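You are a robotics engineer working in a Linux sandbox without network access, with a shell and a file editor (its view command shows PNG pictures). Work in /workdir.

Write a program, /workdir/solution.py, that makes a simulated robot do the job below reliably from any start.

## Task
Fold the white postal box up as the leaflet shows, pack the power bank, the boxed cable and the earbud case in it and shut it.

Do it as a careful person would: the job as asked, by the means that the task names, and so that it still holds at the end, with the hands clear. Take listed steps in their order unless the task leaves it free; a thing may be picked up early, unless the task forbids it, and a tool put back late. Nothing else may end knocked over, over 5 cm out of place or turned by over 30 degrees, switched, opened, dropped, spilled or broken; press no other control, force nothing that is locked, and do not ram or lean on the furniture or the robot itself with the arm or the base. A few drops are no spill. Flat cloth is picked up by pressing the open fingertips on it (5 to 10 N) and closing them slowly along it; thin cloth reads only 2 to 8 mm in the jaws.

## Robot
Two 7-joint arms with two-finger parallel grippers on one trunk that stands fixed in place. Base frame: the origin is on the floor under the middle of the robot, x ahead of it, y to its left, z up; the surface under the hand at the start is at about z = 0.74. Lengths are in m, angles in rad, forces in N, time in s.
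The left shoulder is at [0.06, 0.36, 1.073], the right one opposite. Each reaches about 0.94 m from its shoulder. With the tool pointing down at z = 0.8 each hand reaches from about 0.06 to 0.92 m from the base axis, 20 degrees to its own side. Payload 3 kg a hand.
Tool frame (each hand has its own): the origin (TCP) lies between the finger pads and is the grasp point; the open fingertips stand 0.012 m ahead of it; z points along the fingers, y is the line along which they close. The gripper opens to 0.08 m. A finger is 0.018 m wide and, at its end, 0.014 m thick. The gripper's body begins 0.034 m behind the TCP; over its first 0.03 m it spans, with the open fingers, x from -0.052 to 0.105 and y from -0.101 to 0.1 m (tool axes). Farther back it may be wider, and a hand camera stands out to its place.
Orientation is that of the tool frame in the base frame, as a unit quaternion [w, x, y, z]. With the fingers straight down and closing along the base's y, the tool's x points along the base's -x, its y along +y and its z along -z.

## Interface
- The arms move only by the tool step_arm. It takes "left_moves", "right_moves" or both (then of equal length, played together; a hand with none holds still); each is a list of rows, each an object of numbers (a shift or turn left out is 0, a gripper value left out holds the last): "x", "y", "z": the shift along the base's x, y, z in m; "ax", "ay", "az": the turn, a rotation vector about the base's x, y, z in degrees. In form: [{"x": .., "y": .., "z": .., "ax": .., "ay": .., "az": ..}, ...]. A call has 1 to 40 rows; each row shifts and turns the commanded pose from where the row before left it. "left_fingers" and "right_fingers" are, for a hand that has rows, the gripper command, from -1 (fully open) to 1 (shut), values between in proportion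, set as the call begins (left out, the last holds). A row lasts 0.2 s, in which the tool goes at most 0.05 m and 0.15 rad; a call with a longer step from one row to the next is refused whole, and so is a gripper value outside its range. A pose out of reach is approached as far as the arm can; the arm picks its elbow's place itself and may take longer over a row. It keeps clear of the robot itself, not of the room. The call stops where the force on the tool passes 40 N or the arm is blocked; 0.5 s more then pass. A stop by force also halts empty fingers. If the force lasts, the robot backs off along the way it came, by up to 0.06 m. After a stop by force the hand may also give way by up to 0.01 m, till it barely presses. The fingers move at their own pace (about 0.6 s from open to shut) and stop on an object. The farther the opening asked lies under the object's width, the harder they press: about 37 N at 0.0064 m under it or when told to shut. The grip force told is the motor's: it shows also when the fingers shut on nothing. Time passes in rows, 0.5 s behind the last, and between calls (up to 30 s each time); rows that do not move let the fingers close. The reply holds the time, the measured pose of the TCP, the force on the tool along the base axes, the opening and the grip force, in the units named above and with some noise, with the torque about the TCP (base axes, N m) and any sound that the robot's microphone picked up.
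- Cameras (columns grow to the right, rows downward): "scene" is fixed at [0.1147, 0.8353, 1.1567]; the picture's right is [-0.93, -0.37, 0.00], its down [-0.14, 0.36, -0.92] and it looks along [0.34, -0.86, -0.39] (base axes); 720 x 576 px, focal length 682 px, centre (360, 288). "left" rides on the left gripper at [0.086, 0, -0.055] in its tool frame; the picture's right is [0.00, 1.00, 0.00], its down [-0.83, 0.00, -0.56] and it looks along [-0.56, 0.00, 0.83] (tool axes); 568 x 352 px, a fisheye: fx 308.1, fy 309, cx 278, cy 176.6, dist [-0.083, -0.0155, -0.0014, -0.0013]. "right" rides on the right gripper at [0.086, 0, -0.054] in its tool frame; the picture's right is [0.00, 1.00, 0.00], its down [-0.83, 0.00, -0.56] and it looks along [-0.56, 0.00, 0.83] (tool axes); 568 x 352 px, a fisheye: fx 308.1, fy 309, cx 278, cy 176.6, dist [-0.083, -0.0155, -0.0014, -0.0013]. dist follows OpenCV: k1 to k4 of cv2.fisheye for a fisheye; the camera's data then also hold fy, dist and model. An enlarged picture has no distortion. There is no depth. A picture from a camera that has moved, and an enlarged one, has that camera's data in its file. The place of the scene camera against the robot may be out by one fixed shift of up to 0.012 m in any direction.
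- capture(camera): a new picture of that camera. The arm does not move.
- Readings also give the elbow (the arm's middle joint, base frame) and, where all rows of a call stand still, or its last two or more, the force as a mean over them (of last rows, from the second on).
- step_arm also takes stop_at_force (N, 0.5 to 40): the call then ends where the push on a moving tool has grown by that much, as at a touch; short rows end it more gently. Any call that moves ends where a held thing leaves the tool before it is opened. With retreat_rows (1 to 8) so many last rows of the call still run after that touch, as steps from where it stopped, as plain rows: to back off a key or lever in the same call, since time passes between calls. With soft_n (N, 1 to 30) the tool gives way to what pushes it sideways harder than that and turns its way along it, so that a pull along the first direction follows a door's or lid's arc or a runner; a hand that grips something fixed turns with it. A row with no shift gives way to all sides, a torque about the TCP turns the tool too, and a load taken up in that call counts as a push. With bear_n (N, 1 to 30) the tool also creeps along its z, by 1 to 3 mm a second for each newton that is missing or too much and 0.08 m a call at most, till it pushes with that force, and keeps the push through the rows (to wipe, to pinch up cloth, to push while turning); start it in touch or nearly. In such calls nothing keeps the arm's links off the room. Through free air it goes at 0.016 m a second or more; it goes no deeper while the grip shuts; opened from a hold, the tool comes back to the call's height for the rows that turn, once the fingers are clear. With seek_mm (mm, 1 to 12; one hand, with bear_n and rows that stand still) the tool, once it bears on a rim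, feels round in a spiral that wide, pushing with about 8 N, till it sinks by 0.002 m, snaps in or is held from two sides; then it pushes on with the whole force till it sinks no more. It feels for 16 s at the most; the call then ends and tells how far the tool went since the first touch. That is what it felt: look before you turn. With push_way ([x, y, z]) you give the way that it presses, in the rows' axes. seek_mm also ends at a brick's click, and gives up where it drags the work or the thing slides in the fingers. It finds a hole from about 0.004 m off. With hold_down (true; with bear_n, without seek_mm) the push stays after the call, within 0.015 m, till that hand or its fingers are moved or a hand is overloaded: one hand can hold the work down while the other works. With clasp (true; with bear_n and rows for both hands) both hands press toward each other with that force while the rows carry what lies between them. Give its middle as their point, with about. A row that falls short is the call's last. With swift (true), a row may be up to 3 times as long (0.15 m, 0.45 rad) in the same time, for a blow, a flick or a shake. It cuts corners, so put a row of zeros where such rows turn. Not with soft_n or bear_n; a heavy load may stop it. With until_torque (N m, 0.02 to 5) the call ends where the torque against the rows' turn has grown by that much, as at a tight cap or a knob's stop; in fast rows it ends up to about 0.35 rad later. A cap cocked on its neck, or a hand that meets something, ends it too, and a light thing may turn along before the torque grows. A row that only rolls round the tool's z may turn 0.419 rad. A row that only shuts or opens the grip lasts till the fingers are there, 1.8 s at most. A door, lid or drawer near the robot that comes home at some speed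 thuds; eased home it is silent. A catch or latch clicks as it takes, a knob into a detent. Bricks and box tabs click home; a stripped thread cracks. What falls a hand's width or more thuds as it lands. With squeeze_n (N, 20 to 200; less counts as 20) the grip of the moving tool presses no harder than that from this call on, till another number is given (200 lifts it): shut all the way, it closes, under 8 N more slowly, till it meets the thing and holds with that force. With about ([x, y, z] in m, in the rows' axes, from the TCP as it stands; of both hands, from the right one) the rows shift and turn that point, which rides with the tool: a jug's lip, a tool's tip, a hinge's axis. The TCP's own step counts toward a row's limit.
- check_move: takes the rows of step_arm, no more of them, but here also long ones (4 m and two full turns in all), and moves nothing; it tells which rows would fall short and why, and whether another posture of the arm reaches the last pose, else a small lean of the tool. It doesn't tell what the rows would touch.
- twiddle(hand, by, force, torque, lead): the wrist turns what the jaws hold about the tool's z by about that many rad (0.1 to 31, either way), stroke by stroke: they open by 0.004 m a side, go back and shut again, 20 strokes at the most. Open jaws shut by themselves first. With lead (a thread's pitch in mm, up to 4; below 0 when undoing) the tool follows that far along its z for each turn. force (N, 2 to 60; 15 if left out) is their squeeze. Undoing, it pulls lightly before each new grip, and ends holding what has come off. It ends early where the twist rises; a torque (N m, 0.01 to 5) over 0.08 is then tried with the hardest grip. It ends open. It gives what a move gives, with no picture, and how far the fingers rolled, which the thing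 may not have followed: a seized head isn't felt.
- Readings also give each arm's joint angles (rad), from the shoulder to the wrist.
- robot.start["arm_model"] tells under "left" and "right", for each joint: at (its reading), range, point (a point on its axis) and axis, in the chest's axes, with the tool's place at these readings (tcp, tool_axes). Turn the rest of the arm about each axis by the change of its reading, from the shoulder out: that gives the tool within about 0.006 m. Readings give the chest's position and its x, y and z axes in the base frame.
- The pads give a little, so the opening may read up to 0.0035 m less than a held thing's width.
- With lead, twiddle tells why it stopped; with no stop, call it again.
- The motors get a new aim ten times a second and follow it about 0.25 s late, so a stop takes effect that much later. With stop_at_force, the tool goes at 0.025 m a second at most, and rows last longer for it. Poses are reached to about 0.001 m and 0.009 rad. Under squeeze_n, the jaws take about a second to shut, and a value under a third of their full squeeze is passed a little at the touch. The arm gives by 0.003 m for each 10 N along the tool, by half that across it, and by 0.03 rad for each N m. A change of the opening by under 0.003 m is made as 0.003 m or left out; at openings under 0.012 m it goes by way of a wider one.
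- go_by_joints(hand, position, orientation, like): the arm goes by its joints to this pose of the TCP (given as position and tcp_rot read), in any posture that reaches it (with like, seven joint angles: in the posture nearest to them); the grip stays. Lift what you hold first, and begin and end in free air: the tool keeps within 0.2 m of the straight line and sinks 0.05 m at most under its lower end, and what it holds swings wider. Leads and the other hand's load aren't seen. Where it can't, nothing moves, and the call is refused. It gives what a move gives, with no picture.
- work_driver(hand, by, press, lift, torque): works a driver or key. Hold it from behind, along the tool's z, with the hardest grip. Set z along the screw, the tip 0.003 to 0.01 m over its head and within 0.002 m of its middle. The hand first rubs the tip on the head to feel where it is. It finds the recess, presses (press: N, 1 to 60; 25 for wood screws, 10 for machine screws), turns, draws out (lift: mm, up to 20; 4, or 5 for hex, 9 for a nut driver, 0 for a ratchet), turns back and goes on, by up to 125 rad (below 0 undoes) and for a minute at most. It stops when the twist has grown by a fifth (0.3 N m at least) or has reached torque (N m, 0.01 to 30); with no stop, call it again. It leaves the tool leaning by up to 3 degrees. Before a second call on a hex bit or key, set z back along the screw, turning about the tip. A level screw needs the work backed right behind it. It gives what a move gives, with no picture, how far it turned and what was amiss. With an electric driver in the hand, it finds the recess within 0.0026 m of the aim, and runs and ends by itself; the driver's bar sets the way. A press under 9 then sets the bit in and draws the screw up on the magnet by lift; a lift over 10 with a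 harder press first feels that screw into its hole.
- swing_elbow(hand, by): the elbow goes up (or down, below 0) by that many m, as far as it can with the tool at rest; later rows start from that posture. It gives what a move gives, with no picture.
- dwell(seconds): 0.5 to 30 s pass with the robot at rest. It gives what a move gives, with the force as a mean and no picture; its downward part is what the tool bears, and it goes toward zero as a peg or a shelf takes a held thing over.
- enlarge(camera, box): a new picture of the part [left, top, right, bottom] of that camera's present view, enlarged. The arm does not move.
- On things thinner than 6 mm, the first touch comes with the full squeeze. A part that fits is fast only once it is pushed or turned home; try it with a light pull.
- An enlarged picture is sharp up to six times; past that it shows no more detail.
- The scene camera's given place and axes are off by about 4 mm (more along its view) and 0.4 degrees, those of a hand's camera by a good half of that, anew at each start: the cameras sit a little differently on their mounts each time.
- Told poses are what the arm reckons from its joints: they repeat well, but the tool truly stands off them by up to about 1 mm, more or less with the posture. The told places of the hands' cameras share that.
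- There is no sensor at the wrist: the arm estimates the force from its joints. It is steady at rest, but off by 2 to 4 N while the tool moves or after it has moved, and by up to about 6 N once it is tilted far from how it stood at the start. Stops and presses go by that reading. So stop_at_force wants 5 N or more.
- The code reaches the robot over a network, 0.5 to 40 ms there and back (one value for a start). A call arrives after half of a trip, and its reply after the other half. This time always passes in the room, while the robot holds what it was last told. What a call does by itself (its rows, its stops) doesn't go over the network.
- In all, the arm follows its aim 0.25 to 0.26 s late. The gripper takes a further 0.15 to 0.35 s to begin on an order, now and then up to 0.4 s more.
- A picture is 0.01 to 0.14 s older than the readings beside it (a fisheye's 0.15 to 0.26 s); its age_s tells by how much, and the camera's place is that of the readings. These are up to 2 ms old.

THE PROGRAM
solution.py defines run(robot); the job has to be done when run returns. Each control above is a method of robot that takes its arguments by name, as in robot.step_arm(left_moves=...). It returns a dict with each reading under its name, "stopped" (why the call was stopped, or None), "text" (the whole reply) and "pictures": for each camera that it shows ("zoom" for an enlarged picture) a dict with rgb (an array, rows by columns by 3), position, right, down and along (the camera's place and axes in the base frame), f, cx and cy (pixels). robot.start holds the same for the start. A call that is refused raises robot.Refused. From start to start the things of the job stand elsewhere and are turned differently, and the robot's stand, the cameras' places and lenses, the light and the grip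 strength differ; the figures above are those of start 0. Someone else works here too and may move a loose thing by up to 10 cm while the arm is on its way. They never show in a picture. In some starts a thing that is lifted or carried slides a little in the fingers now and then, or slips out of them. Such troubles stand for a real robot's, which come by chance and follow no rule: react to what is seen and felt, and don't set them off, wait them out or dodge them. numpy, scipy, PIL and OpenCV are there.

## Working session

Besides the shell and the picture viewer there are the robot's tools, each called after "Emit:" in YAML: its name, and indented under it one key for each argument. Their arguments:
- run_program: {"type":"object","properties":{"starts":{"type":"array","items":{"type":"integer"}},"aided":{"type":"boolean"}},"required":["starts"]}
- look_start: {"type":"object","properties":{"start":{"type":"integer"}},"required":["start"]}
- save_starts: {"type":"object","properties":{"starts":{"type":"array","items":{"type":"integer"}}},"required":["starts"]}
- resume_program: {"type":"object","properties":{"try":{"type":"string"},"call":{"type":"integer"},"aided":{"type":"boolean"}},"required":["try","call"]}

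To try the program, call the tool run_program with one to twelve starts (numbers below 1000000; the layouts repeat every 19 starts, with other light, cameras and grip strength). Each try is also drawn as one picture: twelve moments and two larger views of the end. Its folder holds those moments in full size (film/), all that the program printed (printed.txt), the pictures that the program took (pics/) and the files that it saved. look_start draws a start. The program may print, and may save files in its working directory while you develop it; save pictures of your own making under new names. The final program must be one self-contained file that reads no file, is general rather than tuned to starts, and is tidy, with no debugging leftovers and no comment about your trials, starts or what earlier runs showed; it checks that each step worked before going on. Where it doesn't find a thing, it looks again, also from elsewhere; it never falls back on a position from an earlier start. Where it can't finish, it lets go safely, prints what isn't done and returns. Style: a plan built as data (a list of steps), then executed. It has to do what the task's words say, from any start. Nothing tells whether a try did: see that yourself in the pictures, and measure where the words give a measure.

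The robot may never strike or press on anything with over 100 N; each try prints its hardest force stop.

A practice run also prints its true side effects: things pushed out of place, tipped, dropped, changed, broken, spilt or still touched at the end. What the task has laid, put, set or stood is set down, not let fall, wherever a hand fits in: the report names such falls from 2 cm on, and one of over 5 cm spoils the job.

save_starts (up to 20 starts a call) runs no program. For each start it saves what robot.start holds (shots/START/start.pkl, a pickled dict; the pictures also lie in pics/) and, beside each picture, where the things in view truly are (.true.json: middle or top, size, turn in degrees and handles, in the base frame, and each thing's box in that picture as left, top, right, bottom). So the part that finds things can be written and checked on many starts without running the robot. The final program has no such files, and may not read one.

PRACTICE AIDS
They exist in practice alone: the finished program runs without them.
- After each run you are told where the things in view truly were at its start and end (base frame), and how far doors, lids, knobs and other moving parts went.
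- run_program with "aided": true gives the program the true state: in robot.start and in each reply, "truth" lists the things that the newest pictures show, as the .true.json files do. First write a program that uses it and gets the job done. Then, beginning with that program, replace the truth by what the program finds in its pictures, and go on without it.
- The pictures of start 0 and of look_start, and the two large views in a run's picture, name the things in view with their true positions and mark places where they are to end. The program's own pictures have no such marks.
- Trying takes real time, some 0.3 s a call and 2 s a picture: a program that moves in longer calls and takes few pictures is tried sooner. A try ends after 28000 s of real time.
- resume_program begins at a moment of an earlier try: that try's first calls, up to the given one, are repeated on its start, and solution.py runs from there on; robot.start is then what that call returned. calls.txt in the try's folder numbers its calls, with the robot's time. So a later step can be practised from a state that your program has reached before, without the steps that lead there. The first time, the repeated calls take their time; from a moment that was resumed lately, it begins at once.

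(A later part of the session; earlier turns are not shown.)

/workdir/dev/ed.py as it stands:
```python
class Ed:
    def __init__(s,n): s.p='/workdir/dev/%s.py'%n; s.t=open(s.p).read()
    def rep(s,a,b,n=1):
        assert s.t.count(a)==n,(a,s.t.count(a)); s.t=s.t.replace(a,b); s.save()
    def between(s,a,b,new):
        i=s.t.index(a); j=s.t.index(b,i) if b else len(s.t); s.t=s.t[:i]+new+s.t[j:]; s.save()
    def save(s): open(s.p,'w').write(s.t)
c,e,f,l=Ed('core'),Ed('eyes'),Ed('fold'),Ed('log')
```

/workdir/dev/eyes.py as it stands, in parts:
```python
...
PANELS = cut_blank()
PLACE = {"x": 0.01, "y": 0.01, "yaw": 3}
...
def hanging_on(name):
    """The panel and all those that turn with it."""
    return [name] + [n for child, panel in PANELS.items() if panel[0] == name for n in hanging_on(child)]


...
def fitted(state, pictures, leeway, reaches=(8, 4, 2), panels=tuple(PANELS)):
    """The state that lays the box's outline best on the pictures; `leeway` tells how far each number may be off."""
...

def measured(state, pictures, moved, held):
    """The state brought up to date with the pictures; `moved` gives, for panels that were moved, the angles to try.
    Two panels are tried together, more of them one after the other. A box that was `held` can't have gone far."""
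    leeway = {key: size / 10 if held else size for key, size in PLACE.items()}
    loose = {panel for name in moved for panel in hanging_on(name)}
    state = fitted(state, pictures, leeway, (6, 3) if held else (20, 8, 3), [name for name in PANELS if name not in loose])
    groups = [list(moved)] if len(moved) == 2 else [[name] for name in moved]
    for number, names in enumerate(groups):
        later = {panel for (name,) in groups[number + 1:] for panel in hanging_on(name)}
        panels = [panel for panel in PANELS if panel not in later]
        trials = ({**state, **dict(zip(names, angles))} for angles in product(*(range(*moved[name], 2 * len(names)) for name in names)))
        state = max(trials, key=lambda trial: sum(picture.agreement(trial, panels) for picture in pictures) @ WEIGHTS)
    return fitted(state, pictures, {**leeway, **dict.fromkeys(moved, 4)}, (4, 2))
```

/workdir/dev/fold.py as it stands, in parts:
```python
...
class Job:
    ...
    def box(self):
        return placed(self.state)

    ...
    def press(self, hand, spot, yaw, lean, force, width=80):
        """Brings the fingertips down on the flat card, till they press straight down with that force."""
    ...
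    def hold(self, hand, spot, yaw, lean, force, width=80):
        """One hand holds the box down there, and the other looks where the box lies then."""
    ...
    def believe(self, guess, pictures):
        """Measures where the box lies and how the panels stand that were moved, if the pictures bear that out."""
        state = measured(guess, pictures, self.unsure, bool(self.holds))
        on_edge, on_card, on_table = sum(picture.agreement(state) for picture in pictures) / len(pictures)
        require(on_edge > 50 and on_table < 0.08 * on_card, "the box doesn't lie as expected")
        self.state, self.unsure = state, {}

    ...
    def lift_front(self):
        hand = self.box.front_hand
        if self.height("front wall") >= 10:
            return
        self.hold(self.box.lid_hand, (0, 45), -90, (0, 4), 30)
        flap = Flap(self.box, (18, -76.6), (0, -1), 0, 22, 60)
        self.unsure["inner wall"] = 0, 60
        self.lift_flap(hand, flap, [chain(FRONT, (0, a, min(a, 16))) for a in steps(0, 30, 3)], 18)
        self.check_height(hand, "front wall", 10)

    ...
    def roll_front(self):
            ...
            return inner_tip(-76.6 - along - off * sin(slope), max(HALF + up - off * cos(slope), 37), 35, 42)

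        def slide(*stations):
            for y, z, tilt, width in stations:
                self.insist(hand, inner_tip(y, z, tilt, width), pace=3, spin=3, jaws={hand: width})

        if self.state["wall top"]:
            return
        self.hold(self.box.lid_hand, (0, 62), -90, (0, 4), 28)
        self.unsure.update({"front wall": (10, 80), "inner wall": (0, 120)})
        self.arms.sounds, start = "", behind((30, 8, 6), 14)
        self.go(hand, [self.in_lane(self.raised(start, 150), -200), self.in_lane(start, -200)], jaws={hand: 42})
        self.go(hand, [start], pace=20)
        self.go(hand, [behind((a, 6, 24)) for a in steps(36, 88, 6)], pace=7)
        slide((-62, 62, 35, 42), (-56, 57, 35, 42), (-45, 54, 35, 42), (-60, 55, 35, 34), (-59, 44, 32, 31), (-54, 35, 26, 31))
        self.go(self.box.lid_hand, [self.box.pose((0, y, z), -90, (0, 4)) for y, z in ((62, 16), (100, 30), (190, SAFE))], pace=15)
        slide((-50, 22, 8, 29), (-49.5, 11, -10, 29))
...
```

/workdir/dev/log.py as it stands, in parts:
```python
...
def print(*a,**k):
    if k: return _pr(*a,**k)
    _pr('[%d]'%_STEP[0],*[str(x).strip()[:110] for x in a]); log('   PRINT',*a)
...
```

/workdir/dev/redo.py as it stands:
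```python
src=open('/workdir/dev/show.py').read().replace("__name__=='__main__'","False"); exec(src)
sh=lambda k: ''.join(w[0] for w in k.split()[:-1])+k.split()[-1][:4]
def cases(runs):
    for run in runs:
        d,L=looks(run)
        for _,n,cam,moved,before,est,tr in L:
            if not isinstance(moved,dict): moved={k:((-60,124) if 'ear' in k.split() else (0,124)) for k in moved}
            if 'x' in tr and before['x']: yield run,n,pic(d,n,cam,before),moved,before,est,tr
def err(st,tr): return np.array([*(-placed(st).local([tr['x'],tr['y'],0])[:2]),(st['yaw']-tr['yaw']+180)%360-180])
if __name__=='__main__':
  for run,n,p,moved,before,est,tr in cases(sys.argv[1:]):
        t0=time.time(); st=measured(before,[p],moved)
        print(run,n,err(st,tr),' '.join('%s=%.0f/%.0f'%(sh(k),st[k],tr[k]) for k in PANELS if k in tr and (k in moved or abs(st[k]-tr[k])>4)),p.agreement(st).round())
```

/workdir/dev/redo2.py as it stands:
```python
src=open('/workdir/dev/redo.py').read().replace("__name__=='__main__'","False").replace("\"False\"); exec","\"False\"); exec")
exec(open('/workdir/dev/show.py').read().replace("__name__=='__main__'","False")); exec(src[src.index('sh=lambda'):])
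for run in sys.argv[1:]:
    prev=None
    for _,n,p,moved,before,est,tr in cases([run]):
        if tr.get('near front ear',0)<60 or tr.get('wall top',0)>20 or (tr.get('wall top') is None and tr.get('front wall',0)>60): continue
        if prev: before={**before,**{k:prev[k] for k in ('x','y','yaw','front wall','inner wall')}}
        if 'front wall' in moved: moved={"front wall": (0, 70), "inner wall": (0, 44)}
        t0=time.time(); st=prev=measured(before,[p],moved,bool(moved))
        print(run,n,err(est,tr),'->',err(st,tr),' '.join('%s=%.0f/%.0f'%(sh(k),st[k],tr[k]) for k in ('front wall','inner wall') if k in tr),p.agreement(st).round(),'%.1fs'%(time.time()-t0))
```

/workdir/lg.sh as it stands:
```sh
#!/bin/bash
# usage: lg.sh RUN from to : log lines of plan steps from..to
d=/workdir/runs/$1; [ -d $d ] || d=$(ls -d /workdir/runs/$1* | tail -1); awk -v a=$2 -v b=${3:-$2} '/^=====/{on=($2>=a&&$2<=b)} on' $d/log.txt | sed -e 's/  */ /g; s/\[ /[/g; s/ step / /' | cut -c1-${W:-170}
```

```bash
cd /workdir; sed -i '1,2d' dev/redo2.py; sed -i "1i exec(open('/workdir/dev/redo.py').read().split('if __name__==')[0])" dev/redo2.py; sed -i 's/st=measured(before,\[p\],moved)/st=measured(before,[p],moved,bool(moved))/' dev/redo.py; python3 dev/redo2.py 089_start1 088_start6 089_start6 089_start14 089_start3 087_start1 088_start14
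```

```text
089_start1 199 [-1.4 -1.  -0.2] -> [-1.3 -1.  -0.2]  [  276. 55697.   318.] 0.5s
089_start1 208 [-2.3 -0.5 -0.1] -> [-2.3 -0.5 -0.1] fwall=0/-0 iwall=0/0 [  190. 49100.   261.] 0.1s
089_start1 240 [-1.7 -1.8 -0. ] -> [-1.9 -1.8  0.1] fwall=0/1 iwall=30/25 [  187. 45787.   361.] 0.2s
089_start1 248 [ 4.  19.6 -0.1] -> [-2.3 -0.6  0.1] fwall=33/31 iwall=23/25 [  207. 34795.   337.] 0.9s
088_start6 226 [ 2.1 -0.3  0.1] -> [ 2.1 -0.3  0.1] fwall=0/0 iwall=0/0 [  142. 47125.    36.] 0.2s
088_start6 242 [-0.1 -2.1 -0.2] -> [ 0.1 -2.1 -0.2] fwall=0/0 iwall=17/10 [  147. 46202.    33.] 0.2s
088_start6 250 [-2.3 -5.2  0.2] -> [-2.2 -5.3  0.3] fwall=37/36 iwall=18/12 [  145. 33427.   229.] 0.7s
088_start6 259 [-3.  -5.8 -0.2] -> [-3.1 -5.9 -0.1] fwall=37/36 iwall=18/12 [  163. 34922.   262.] 0.1s
089_start6 229 [ 2.  -0.6 -0.2] -> [ 2.2 -0.5 -0.1] fwall=0/0 iwall=0/0 [  144. 47288.    43.] 0.1s
089_start6 245 [-0.1 -2.4 -0.1] -> [-0.1 -2.5 -0.1] fwall=0/0 iwall=15/9 [  160. 46407.    51.] 0.2s
089_start6 253 [-1.8 -2.8  0.2] -> [-1.5 -2.6  0.1] fwall=37/36 iwall=14/12 [  158. 33807.   258.] 0.7s
089_start6 261 [-2.  -3.  -0.3] -> [-1.6 -2.6 -0.3] fwall=37/36 iwall=14/12 [  192. 35553.   159.] 0.1s
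089_start14 270 [ 0.   0.7 -0. ] -> [ 0.   0.7 -0. ] fwall=0/0 iwall=0/0 [  174. 48087.    37.] 0.2s
089_start14 313 [-1.9  0.3  0.6] -> [-2.3  0.4  0.8] fwall=0/1 iwall=28/24 [  173. 44375.   144.] 0.3s
089_start14 321 [-0.2  0.8  0.1] -> [-1.7 -2.7  0.3] fwall=35/32 iwall=23/24 [  200. 33987.   179.] 1.1s
089_start14 330 [-0.5  1.2 -0.3] -> [-0.3 -2.4 -0.3] fwall=35/32 iwall=23/24 [  215. 36085.   140.] 0.1s
089_start3 170 [ 0.8  0.1 -0.1] -> [-1.8  0.1 -0. ]  [  225. 53470.   144.] 0.4s
089_start3 179 [-2.2  0.2  0.3] -> [-2.   0.3  0.2] fwall=0/0 iwall=0/-0 [  168. 47380.   118.] 0.2s
089_start3 209 [-1.4 -1.1  0.3] -> [-1.4 -1.6  0.4] fwall=0/-0 iwall=21/16 [  160. 45085.    88.] 0.2s
089_start3 217 [-0.4  1.8 -0.2] -> [ 2.2 -0.2 -0.4] fwall=35/34 iwall=18/18 [  198. 33931.   149.] 0.7s
089_start3 226 [-0.4  1.5 -0.2] -> [-1.1 -0.4 -0.1] fwall=35/34 iwall=18/18 [  229. 36620.    70.] 0.1s
089_start3 377 [ 0.2  0.9 -0.3] -> [  1.9 -22.6  -0. ]  [ 255. 7296.   77.] 0.8s
087_start1 212 [ 1.3 -0.4 -0.4] -> [ 1.3 -0.4 -0.5]  [  252. 55436.   349.] 0.4s
087_start1 220 [ 0.9 -0.4 -0.2] -> [ 1.  -0.4 -0.2] fwall=0/0 iwall=0/0 [  179. 48984.   271.] 0.2s
087_start1 235 [-0.9 -0.9 -0. ] -> [ 1.3 -1.4 -0.3] fwall=0/-0 iwall=0/4 [  176. 48604.   377.] 0.5s
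087_start1 251 [ 2.1 -1.   0.2] -> [ 1.  -1.5 -0. ] fwall=0/0 iwall=0/4 [  359. 24236.    24.] 0.1s
087_start1 257 [ 0.6 -1.4 -0.3] -> [ 0.6 -1.4 -0.3] fwall=0/0 iwall=0/4 [  358. 60648.   313.] 0.2s
087_start1 266 [ 0.4 -0.8 -0.3] -> [ 0.4 -0.8 -0.3] fwall=0/0 iwall=0/4 [  174. 49212.   263.] 0.2s
087_start1 280 [-1.1 -1.4 -0.1] -> [ 1.3 -1.2 -0.5] fwall=0/0 iwall=0/15 [  174. 47502.   257.] 0.5s
087_start1 288 [-3.   2.2  0.1] -> [ 3.1 -0.9 -0.2] fwall=21/35 iwall=28/16 [  160. 33902.   163.] 1.1s
087_start1 297 [ 1.4  1.5 -0.5] -> [-4.1 -1.7 -0.3] fwall=21/35 iwall=28/16 [  183. 36326.   180.] 0.2s
087_start1 317 [ 2.9 -0.2  0.6] -> [ 2.9 -0.4  0.5] fwall=23/35 iwall=18/16 [  356. 21359.    66.] 0.8s
087_start1 323 [ 1.6 -4.9  0.8] -> [ 1.5 -3.8  0.7] fwall=23/35 iwall=18/16 [  345. 45316.   952.] 0.1s
087_start1 330 [ 3.3 -4.4 -0.1] -> [ 3.2 -3.2 -0.2] fwall=23/35 iwall=18/16 [  167. 33588.   832.] 0.1s
087_start1 350 [2.1 0.4 0.4] -> [ 2.8 -1.1  0.7] fwall=-9/34 iwall=32/16 [  358. 18007.    27.] 0.6s
087_start1 356 [ 3.1 -4.3  0.3] -> [ 3.2 10.1 -0. ] fwall=-9/34 iwall=32/16 [  360. 44464.   367.] 0.1s
087_start1 363 [ 3.  -4.8 -0.1] -> [ 3.  10.2 -0.3] fwall=-9/34 iwall=32/16 [  191. 33080.    51.] 0.1s
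087_start1 383 [1.9 0.7 0.5] -> [1.3 1.5 0.6] fwall=15/34 iwall=-32/16 [  299. 24258.    62.] 0.8s
087_start1 389 [-3.5 -4.1 -1.3] -> [2.5 2.9 0.3] fwall=15/34 iwall=-32/16 [  379. 44745.   270.] 0.1s
087_start1 398 [ 2.9 -7.2  0.3] -> [-4.2  2.5 -0.3] fwall=15/34 iwall=-32/16 [  175. 35556.   133.] 0.1s
088_start14 216 [-0.7  1.1 -0. ] -> [-0.7  1.1 -0. ] fwall=0/0 iwall=0/0 [  183. 47862.    55.] 0.1s
088_start14 232 [-0.3  0.2 -0.1] -> [-0.6  0.3 -0. ] fwall=0/-0 iwall=12/12 [  185. 46503.   102.] 0.2s
088_start14 240 [-1.1 -2.8 -0.1] -> [-1.1 -1.3 -0. ] fwall=38/37 iwall=16/14 [  208. 33547.   188.] 0.7s
088_start14 249 [-2.1 -2.9  0.2] -> [-1.6 -1.3  0.2] fwall=38/37 iwall=16/14 [  230. 35480.   150.] 0.1s
```

```bash
cd /workdir; python3 - <<'E'
exec(open('/workdir/dev/ed.py').read())
e.rep("return fitted(state, pictures, {**leeway, **dict.fromkeys(moved, 4)}, (4, 2))","return fitted(state, pictures, {**({} if held and moved else PLACE), **dict.fromkeys(moved, 4)}, (4, 2))")
f.rep("self.hold(self.box.lid_hand, (0, 62), -90, (0, 4), 28)","self.press(self.box.lid_hand, (0, 62), -90, (0, 4), 28)")
f.rep("""        self.unsure["inner wall"] = 0, 60
""","""        self.unsure.update({"front wall": (0, 12), "inner wall": (0, 44)})
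""")
E
sed -i "s/if 'front wall' in moved: moved=.*/if moved: moved={'front wall': (0, 70 if 'front wall' in moved else 12), 'inner wall': (0, 44)}/; s/if prev: before/if not moved and tr.get('front wall',0)>10 or not any(k in moved for k in ('front wall','inner wall')) and moved: continue\n        if prev: before/" dev/redo2.py; python3 dev/redo2.py 089_start1 088_start6 089_start6 089_start14 089_start3 088_start14 087_start1 | head -27
```

```text
089_start1 208 [-2.3 -0.5 -0.1] -> [-2.3 -0.5 -0.1] fwall=0/-0 iwall=0/0 [  191. 49096.   256.] 0.1s
089_start1 240 [-1.7 -1.8 -0. ] -> [-2.2 -1.8 -0.1] fwall=3/1 iwall=26/25 [  184. 45820.   512.] 0.2s
089_start1 248 [ 4.  19.6 -0.1] -> [-2.6 -1.  -0.2] fwall=32/31 iwall=25/25 [  197. 34706.   421.] 0.7s
088_start6 226 [ 2.1 -0.3  0.1] -> [ 2.1 -0.3  0.1] fwall=0/0 iwall=0/0 [  142. 47125.    36.] 0.2s
088_start6 242 [-0.1 -2.1 -0.2] -> [ 0.2 -2.4  0.1] fwall=7/0 iwall=6/10 [  160. 46454.   198.] 0.2s
088_start6 250 [-2.3 -5.2  0.2] -> [-0.6 -3.   2. ] fwall=28/36 iwall=34/12 [  136. 32811.   354.] 0.9s
089_start6 229 [ 2.  -0.6 -0.2] -> [ 2.2 -0.5 -0.1] fwall=0/0 iwall=0/0 [  144. 47288.    43.] 0.2s
089_start6 245 [-0.1 -2.4 -0.1] -> [ 0.3 -2.9  0.6] fwall=1/0 iwall=15/9 [  157. 46353.   153.] 0.2s
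089_start6 253 [-1.8 -2.8  0.2] -> [-0.4 -2.9  1.9] fwall=30/36 iwall=28/12 [  136. 33323.   588.] 0.7s
089_start14 270 [ 0.   0.7 -0. ] -> [ 0.   0.7 -0. ] fwall=0/0 iwall=0/0 [  174. 48087.    37.] 0.1s
089_start14 313 [-1.9  0.3  0.6] -> [-2.9 -2.2 -0.6] fwall=-11/1 iwall=45/24 [  144. 43886.   352.] 0.2s
089_start14 321 [-0.2  0.8  0.1] -> [-2.1 -0.6 -0.2] fwall=31/32 iwall=28/24 [  180. 33839.   204.] 0.7s
089_start3 179 [-2.2  0.2  0.3] -> [-2.2  0.2  0.3] fwall=0/0 iwall=0/-0 [  168. 47373.   118.] 0.1s
089_start3 209 [-1.4 -1.1  0.3] -> [-1.9 -5.2 -0.3] fwall=-4/-0 iwall=34/16 [  138. 44872.   199.] 0.2s
089_start3 217 [-0.4  1.8 -0.2] -> [-2.1 -3.7 -0.4] fwall=37/34 iwall=18/18 [  176. 33930.   142.] 0.7s
089_start3 377 [ 0.2  0.9 -0.3] -> [  1.6 -34.   -0.4]  [ 282. 7039.   76.] 0.9s
088_start14 216 [-0.7  1.1 -0. ] -> [-0.7  1.1 -0. ] fwall=0/0 iwall=0/0 [  183. 47862.    55.] 0.1s
088_start14 232 [-0.3  0.2 -0.1] -> [-2.1 -3.3 -0.3] fwall=-5/-0 iwall=28/12 [  159. 46301.   356.] 0.2s
088_start14 240 [-1.1 -2.8 -0.1] -> [-1.5 -2.5 -0.2] fwall=39/37 iwall=15/14 [  197. 33515.   239.] 0.7s
087_start1 220 [ 0.9 -0.4 -0.2] -> [ 0.9 -0.4 -0.2] fwall=0/0 iwall=0/0 [  179. 48974.   267.] 0.2s
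087_start1 251 [ 2.1 -1.   0.2] -> [ 1.1 -1.5 -0. ] fwall=0/0 iwall=0/4 [  358. 24228.    25.] 0.2s
087_start1 257 [ 0.6 -1.4 -0.3] -> [ 0.6 -1.4 -0.3] fwall=0/0 iwall=0/4 [  358. 60648.   312.] 0.2s
087_start1 266 [ 0.4 -0.8 -0.3] -> [ 0.3 -0.8 -0.2] fwall=0/0 iwall=0/4 [  173. 49217.   251.] 0.2s
087_start1 288 [-3.   2.2  0.1] -> [-3.9 -1.6 -0.3] fwall=32/35 iwall=5/16 [  182. 34869.   267.] 1.1s
087_start1 317 [ 2.9 -0.2  0.6] -> [ 3.5 -0.4  0.8] fwall=19/35 iwall=23/16 [  348. 21318.    79.] 1.1s
087_start1 350 [2.1 0.4 0.4] -> [3.  0.9 0.8] fwall=-21/34 iwall=37/16 [  328. 17950.    31.] 1.0s
087_start1 383 [1.9 0.7 0.5] -> [1.6 1.5 0.7] fwall=13/34 iwall=-29/16 [  298. 24324.    73.] 1.0s
```

```bash
cd /workdir; python3 - <<'E'
exec(open('/workdir/dev/ed.py').read())
e.between("    leeway = {key: size / 10 if held","    groups = [list(moved)]","""    loose = {panel for name in moved for panel in hanging_on(name)}
    if not held:
        state = fitted(state, pictures, PLACE, (20, 8, 3), [name for name in PANELS if name not in loose])
""")
e.rep("A box that was `held` can't have gone far.","A box that was `held` has stayed in its place.")
E
cat > dev/redo3.py <<'E'
exec(open('/workdir/dev/redo.py').read().split('if __name__==')[0])
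for run in sys.argv[1:]:
    prev=None; o=[]
    for _,n,p,moved,before,est,tr in cases([run]):
        if not moved: prev=est,tr; continue
        if not prev or len(moved)==2 and 'lid' in moved or 'inner wall' in moved and moved['inner wall'][1]==120: break
        before={**before,**{k:prev[0][k] for k in ('x','y','yaw')}}
        if 'front wall' in moved: moved={'front wall': (0, 70), 'inner wall': (0, 44)}
        st=measured(before,[p],moved,True); k=list(moved)[0]; mv=err({**est,**prev[1]},tr)
        o.append('%s %.0f(%.0f)/%.0f'%(sh(k),st[k],est[k],tr.get(k,-99))+(' mv%s'%mv if abs(mv[:2]).max()>1.5 else '')+(' e%s'%err(st,tr) if abs(err(st,tr)[:2]).max()>2.5 else ''))
    print(run,'; '.join(o))
E
python3 dev/redo3.py 089_start1 088_start6 089_start6 089_start14 089_start3 088_start14
```

```text
089_start1 fside 11(31)/24 mv[3.  0.1 0.9]; nside 60(34)/30 mv[-6.4 -2.9 -1.5] e[-7.4 -3.1 -1.7]; fside 93(92)/92; nside 92(91)/92; ffear 92(90)/90; nfear 88(90)/92; iwall 32(30)/25 mv[-0.5 -2.   0.2] e[-2.8 -2.5  0.1]; fwall 33(15)/31 e[-2.9 -1.6  0.1]
088_start6 fside 5(30)/25 mv[ 3.7  0.7 -1.2] e[ 4.2  0.7 -1.3]; nside 49(26)/20 mv[-3.4 -1.1  0.3] e[-2.9 -1.2  0.2]; fside 91(91)/91; nside 93(92)/94; ffear 88(88)/89; nfear 88(88)/-99; iwall 15(17)/10; fwall 40(38)/36; fbear 90(88)/90; nbear 92(90)/-99; fwing 4(24)/25; fwing 100(92)/94; nwing 53(18)/19 mv[-3.2  2.3 -0.5] e[-3.   2.  -0.7]; nwing 98(94)/93 mv[-2.6  2.1 -0.6]; lflap 45(40)/41 mv[ 1.5  3.  -0.5] e[ 1.9  3.1 -1. ]; lflap 71(66)/66 mv[ 1.9  3.  -0.5] e[ 2.4  3.1 -1. ]
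089_start6 fside 53(31)/26 mv[ 3.9  0.1 -1.2] e[ 4.7 -0.6 -1.3]; nside 51(27)/20 mv[-4.3 -1.8  0.5] e[-3.5 -2.4  0.3]; fside 91(91)/91; nside 91(91)/93; ffear 88(89)/90; nfear 88(88)/-99; iwall 15(15)/9 mv[-0.1 -2.   0.1] e[ 2.  -2.6 -0.1]; fwall 39(37)/36 mv[-0.1 -1.6  0.1]
089_start14 fside 58(43)/33 mv[4.3 1.  1.4] e[4.3 1.5 1.2]; nside 54(19)/21 mv[-4.2 -1.7 -0.4] e[-4.2 -1.2 -0.5]; fside 91(91)/90; nside 94(93)/93; ffear 92(92)/91; nfear 88(94)/-99; iwall 32(28)/24 mv[-0.6 -2.5 -0.6]; fwall 32(30)/32
089_start3 fside 53(31)/27 mv[3.4 0.2 0.9] e[3.7 0.5 0.8]; nside 54(28)/24 mv[-5.1 -3.  -1.1] e[-4.8 -2.7 -1.1]; fside 89(88)/87; nside 92(91)/92; ffear 90(90)/91; nfear 90(90)/90; iwall 27(20)/16 mv[-1.2 -4.7 -0.3] e[-3.4 -4.5 -0.1]; fwall 38(33)/34 mv[-1.  -3.5 -0.1] e[-3.2 -3.3  0.1]
088_start14 fside 60(15)/25 mv[ 3.7 -0.3  1.2] e[3.9 0.5 1.1]; nside 58(18)/20 mv[-4.8 -2.8 -0.8] e[-4.7 -1.9 -0.9]; fside 93(93)/91; nside 94(94)/93; ffear 92(92)/91; nfear 94(92)/-99; iwall 17(13)/12 mv[ 0.2 -2.8 -0.2]; fwall 38(40)/37 mv[ 0.3 -1.9 -0.1]; fbear 96(94)/90; nbear 86(96)/-99; fwing 4(24)/26; fwing 99(93)/93; nwing -5(15)/16 mv[-2.8  2.3  0.6] e[-3.3  1.8  0.6]; nwing 103(95)/95 mv[-2.4  2.3  0.8] e[-2.8  1.8  0.7]; lflap 23(21)/21 mv[1.6 2.1 0.3]; lflap 68(64)/64 mv[2.1 2.7 0.3]
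```

```bash
cd /workdir; python3 - <<'E'
exec(open('/workdir/dev/ed.py').read())
e.between("def measured(","    groups = [list(moved)]",'''def measured(state, pictures, moved, leeway):
    """The state brought up to date with the pictures; `moved` gives, for panels that were moved, the angles to try.
    Two panels are tried together, more of them one after the other."""
    loose = {panel for name in moved for panel in hanging_on(name)}
    if leeway:
        state = fitted(state, pictures, leeway, (20, 8, 3), [name for name in PANELS if name not in loose])
''')
e.rep("{**({} if held and moved else PLACE), **dict.fromkeys(moved, 4)}","{**leeway, **dict.fromkeys(moved, 4)}")
f.rep("""        state = measured(guess, pictures, self.unsure, bool(self.holds))
""","""        hidden = self.holds and "front wall" in self.unsure     # too little else shows beside the holding hand
        state = measured(guess, pictures, self.unsure, {} if hidden else PLACE)
""")
f.rep("""        self.unsure.update({"front wall": (0, 12), "inner wall": (0, 44)})
""","""        self.unsure["inner wall"] = 0, 60
""")
E
sed -i 's/st=measured(before,\[p\],moved,bool(moved))/st=measured(before,[p],moved,PLACE)/' dev/redo.py
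./lg.sh 089_start1 11 | cut -c1-230 | sed -n 2,30p; ./lg.sh 089_start9 1 | cut -c1-300 | head -20
```

```text
250 t382 L [-5.4 24.5 3.3] F[0 4 31] o80 *W [-0. -126.6 171.3] F[1 -1 0] o80 j6 0.6 1.3
251 t383 *L [-7.6 26. 64.2] F[0 1 -1] o80 j6 0.7 1.3
 PRINT the arm stopped: row 3 (row 3: the arm would meet the other arm; short by 0.016 m and 0.0 rad)
252 t383 *L [-7.6 25.8 64.2] F[0 1 -1] o80 j6 0.7 1.3
253 t384 *L [-7.6 25.8 64.2] F[0 1 -1] o80 j6 0.7 1.3
 PRINT the arm stopped: row 1 (row 1: the arm would meet the other arm; short by 0.008 m and 0.0 rad)
254 t385 *L [-7.6 25.8 64.2] F[0 1 -1] o80 j6 0.7 1.3
255 t386 *L [-7.6 25.8 64.2] F[0 1 -1] o80 j6 0.7 1.3
 PRINT the arm stopped: row 1 (row 1: the arm would meet the other arm; short by 0.008 m and 0.0 rad)
256 t386 *L [-7.6 25.8 64.2] F[0 1 -1] o80 j6 0.7 1.3
257 t387 *L [-7.6 25.8 64.2] F[0 1 -1] o80 j6 0.7 1.3
 PRINT the arm stopped: row 1 (row 1: the arm would meet the other arm; short by 0.008 m and 0.0 rad)
258 t388 *L [-7.6 25.8 64.2] F[0 1 -1] o80 j6 0.7 1.3
259 t388 *L [-7.6 25.8 64.2] F[0 1 -1] o80 j6 0.7 1.3
 PRINT the arm stopped: row 1 (row 1: the arm would meet the other arm; short by 0.008 m and 0.0 rad)
260 t389 *L [-7.6 25.8 64.2] F[0 1 -1] o80 j6 0.7 1.3
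261 t390 *L [-7.6 25.8 64.2] F[0 1 -1] o80 j6 0.7 1.3
 PRINT NOT DONE
===== 1 make room for the blank call 13
14 t21 *L [-43.9 298.5 229.9] F[0 1 1] o80 j6 1.5 1.3
15 t22 *W [28.9 -356.5 229.6] F[2 3 0] o80 j6 1.5 1.5
16 t27 go_b *W [28.7 -357.3 229.7] F[2 -1 0] o80 j6 1.5 0.9
17 t29 *W [27.7 -276.7 149.9] F[-1 0 0] o80 j6 1.5 0.5
 ITEM boxed cable [-1. -0.4] 1 doubt 2.6
19 t31 *W [28.8 -278.9 60. ] F[1 0 2] o80 j6 1.5 0.2
 ITEM boxed cable [-1.1 -0.5] 0 doubt 3.7
21 t32 *W [28.8 -278.9 60. ] F[1 0 2] o66 j6 1.5 0.2
22 t35 *W [28.7 -279.3 5.8] F[0 0 1] o66 j6 1.5 -0.0
23 t37 *W [28.8 -279.3 5.9] F[0 0 1] o43 j6 1.5 -0.0
24 t38 dwel j6 1.5 -0.0
25 t42 *W [191.5 -387.2 35.9] F[1 0 -1] o43 j6 1.5 0.3
26 t44 *W [191.7 -386.7 5.9] F[0 1 1] o43 stopped in row 7 (right hand): the force on the tool changed by as much as was asked; the commanded pose now lies on the row's l
27 t45 *W [191.7 -386.6 5.9] F[0 1 1] o51 j6 1.5 0.2
28 t47 *W [190.9 -386.8 79.5] F[2 0 -1] o51 j6 1.5 0.4
29 t48 *W [191.3 -387.1 130.5] F[0 0 -1] o80 j6 1.5 0.5
 ITEM boxed cable [-2.2 1.5] 0 doubt 1.6
31 t49 *W [190.8 -386.7 170.6] F[0 0 0] o80 j6 1.5 0.6
32 t50 *W [28.5 -357.2 169.3] F[2 0 0] o80 j6 1.5 0.6
```

```bash
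cd /workdir && ls && ls dev && wc -l dev/core.py dev/eyes.py dev/fold.py && cat dev/core.py
```

```text
__pycache__
dev
lg.sh
mk.sh
mkd.sh
pics
pr.sh
res.sh
runs
shots
solution.py
start0
summ.py
core.py
core_old.py
dbg.py
e1.py
e10.py
e11.py
e12.py
e13.py
e14.py
e15.py
e16.py
e17.py
e18.py
e19.py
e2.py
e20.py
e21.py
e22.py
e23.py
e24.py
e25.py
e3.py
e4.py
e5.py
e6.py
e7.py
e8.py
e9.py
ed.py
eyes.py
eyes_new.py
eyes_v3.py
eyes_v4.py
fold.py
fold_old.py
fold_onehand.py
fold_v2.py
fold_v3.py
fold_v4.py
fold_v5.py
g1.py
g2.py
itemtest.py
k1.py
kin.py
kin2.py
lay.py
lib0.py
log.py
o1.py
o2.py
pinch.py
piv.py
post.py
redo.py
redo2.py
redo3.py
s1.py
show.py
t2.py
t3.py
t4.py
v1.py
v2.py
v3.py
vis0.py
vt.py
x1.py
x2.py
x3.py
x4.py
zoom.py
  141 dev/core.py
  261 dev/eyes.py
  787 dev/fold.py
 1189 total
"""Fold the postal box, pack the three things in it and shut it."""
from collections import namedtuple
from contextlib import suppress
from itertools import product

import cv2
import numpy as np
from scipy.ndimage import binary_fill_holes
from scipy.optimize import least_squares
from scipy.spatial.transform import Rotation

HANDS = ("left", "right")
TABLE_Z = 0.74
DOWN = np.diag([-1.0, 1.0, -1.0])
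ELBOW_UP = [0.0, -0.3, 0.0, 2.6, 0.0, 0.85, 0.0]
ELBOW_OUT = [-1.0, 0.65, 1.35, 2.5, -0.85, 0.85, 0.97]      # leaves room for the other wrist
TIP = 12            # the fingertips stand this far ahead of the TCP


def sin(degrees):
    return np.sin(np.radians(degrees))


def cos(degrees):
    return np.cos(np.radians(degrees))


def turn(axis, degrees):
    return Rotation.from_euler(axis, degrees, degrees=True).as_matrix()


def steps(first, last, most):
    """Values from first to last, both included, at most `most` apart."""
    return np.linspace(first, last, int(np.ceil(abs(last - first) / most)) + 1)


class Failed(Exception):
    """A step did not do what it should."""


class Slipped(Failed):
    """A move ended because what was between the jaws came free."""


# ---------------------------------------------------------------- moving the arms

class Arms:
    """Turns lists of poses (place in m, rotation matrix) into rows for step_arm."""

    def __init__(self, robot):
        self.robot = robot
        self.last, self.sounds = robot.start, ""
        self.aim = {hand: self.pose(hand) for hand in HANDS}

    def pose(self, hand):
        w, x, y, z = self.last[hand + "_tcp_rot"]
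        return np.array(self.last[hand + "_position"]), Rotation.from_quat([x, y, z, w]).as_matrix()

    def force(self, hand):
        return np.array(self.last[hand + "_force"])

    def opening(self, hand):
        return 1000 * self.last[hand + "_opening"]

    def rows(self, hand, poses, pace, spin):
        """The poses passed row by row, no more than `pace` mm and `spin` degrees apart."""
        out, (p, r) = [], self.aim[hand]
        for q, s in poses:
            w = Rotation.from_matrix(s @ r.T).as_rotvec()
            n = int(np.ceil(max(1e-6, 1000 * np.linalg.norm(q - p) / pace, np.degrees(np.linalg.norm(w)) / spin)))
            out += [(p + (q - p) * k / n, Rotation.from_rotvec(w * k / n).as_matrix() @ r) for k in range(1, n + 1)]
            p, r = q, s
        return out

    def deltas(self, hand, path):
        out, (p, r) = [], self.aim[hand]
        for q, s in path:
            w = Rotation.from_matrix(s @ r.T).as_rotvec(degrees=True)
            out.append(dict(zip(("x", "y", "z", "ax", "ay", "az"), map(float, (*(q - p), *w)))))
            p, r = q, s
        return out

    def move(self, goals, pace=40, spin=8, jaws=None, rest=0, **options):
        """Takes each hand of `goals` through its poses; `jaws` gives openings in mm."""
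        paths = {hand: self.rows(hand, poses or [self.aim[hand]], pace, spin) for hand, poses in goals.items()}
        length = max(map(len, paths.values())) + rest
        paths = {hand: path + [path[-1]] * (length - len(path)) for hand, path in paths.items()}
        for hand, width in (jaws or {}).items():
            options[hand + "_fingers"] = float(1 - width / 40)
        for i in range(0, length, 40):
            moves = {hand + "_moves": self.deltas(hand, path[i:i + 40]) for hand, path in paths.items()}
            self.last = self.robot.step_arm(**moves, **options)
            self.sounds += str(self.last.get("heard", ""))
            trouble = self.last["stopped"] or next((v for k, v in self.last.items() if "out of reach" in k), None)
            if trouble:
                self.aim.update({hand: self.pose(hand) for hand in paths})
                raise (Slipped if "left the tool" in trouble else Failed)("the arm stopped: %s" % trouble)
            self.aim.update({hand: path[i:i + 40][-1] for hand, path in paths.items()})

    def by_joints(self, hand, pose, posture, roll):
        """Takes the hand to the pose, if possible in that posture, with the wrist turned on by `roll` degrees."""
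        x, y, z, w = map(float, Rotation.from_matrix(pose[1]).as_quat())
        like = [*posture[:6], posture[6] + float(np.radians(roll))]
        try:
            self.last = self.robot.go_by_joints(hand=hand, position=pose[0].tolist(), orientation=[w, x, y, z], like=like)
            self.aim[hand] = self.pose(hand)
        except self.robot.Refused:
            self.move({hand: [pose]})

    def grip(self, hand, width, **options):
        self.move({hand: []}, jaws={hand: width}, **options)

    def wait(self, seconds):
        self.last = self.robot.dwell(seconds=seconds)


class Frame:
    """The box's own axes, in mm: origin on the table under the middle of its floor, x away from
    the robot, y toward the lid. With the lid on the robot's right they are a mirror image, and
    the two arms swap their parts."""

    def __init__(self, x, y, yaw):
        self.x, self.y, self.yaw = x, y, yaw
        self.mirror = 1 if cos(yaw) > 0 else -1
        self.origin = np.array([x, y, TABLE_Z])
        self.axes = turn("z", yaw) @ np.diag([self.mirror, 1, 1])
        self.lid_hand, self.front_hand = HANDS[::self.mirror]

    def world(self, point):
        return self.origin + np.asarray(point, float) @ self.axes.T / 1000

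    def local(self, point):
        return 1000 * (np.asarray(point, float) - self.origin) @ self.axes

    def pose(self, point, yaw, lean=(0, 0), part=(0, 0)):
        """The tool's pose that puts a part of the fingertips at `point`. The fingers point down, the
        camera is toward -x turned by `yaw`, and the wrist leans toward +x and +y by `lean` degrees.
        `part` is the way from the middle of the tips to that part, before the leaning."""
        tilt = turn("y", lean[0]) @ turn("x", -lean[1])
        place = np.asarray(point, float) - tilt @ [*part, -TIP]
        return self.world(place), self.axes @ tilt @ turn("z", yaw) @ DOWN @ np.diag([1, self.mirror, 1])
```

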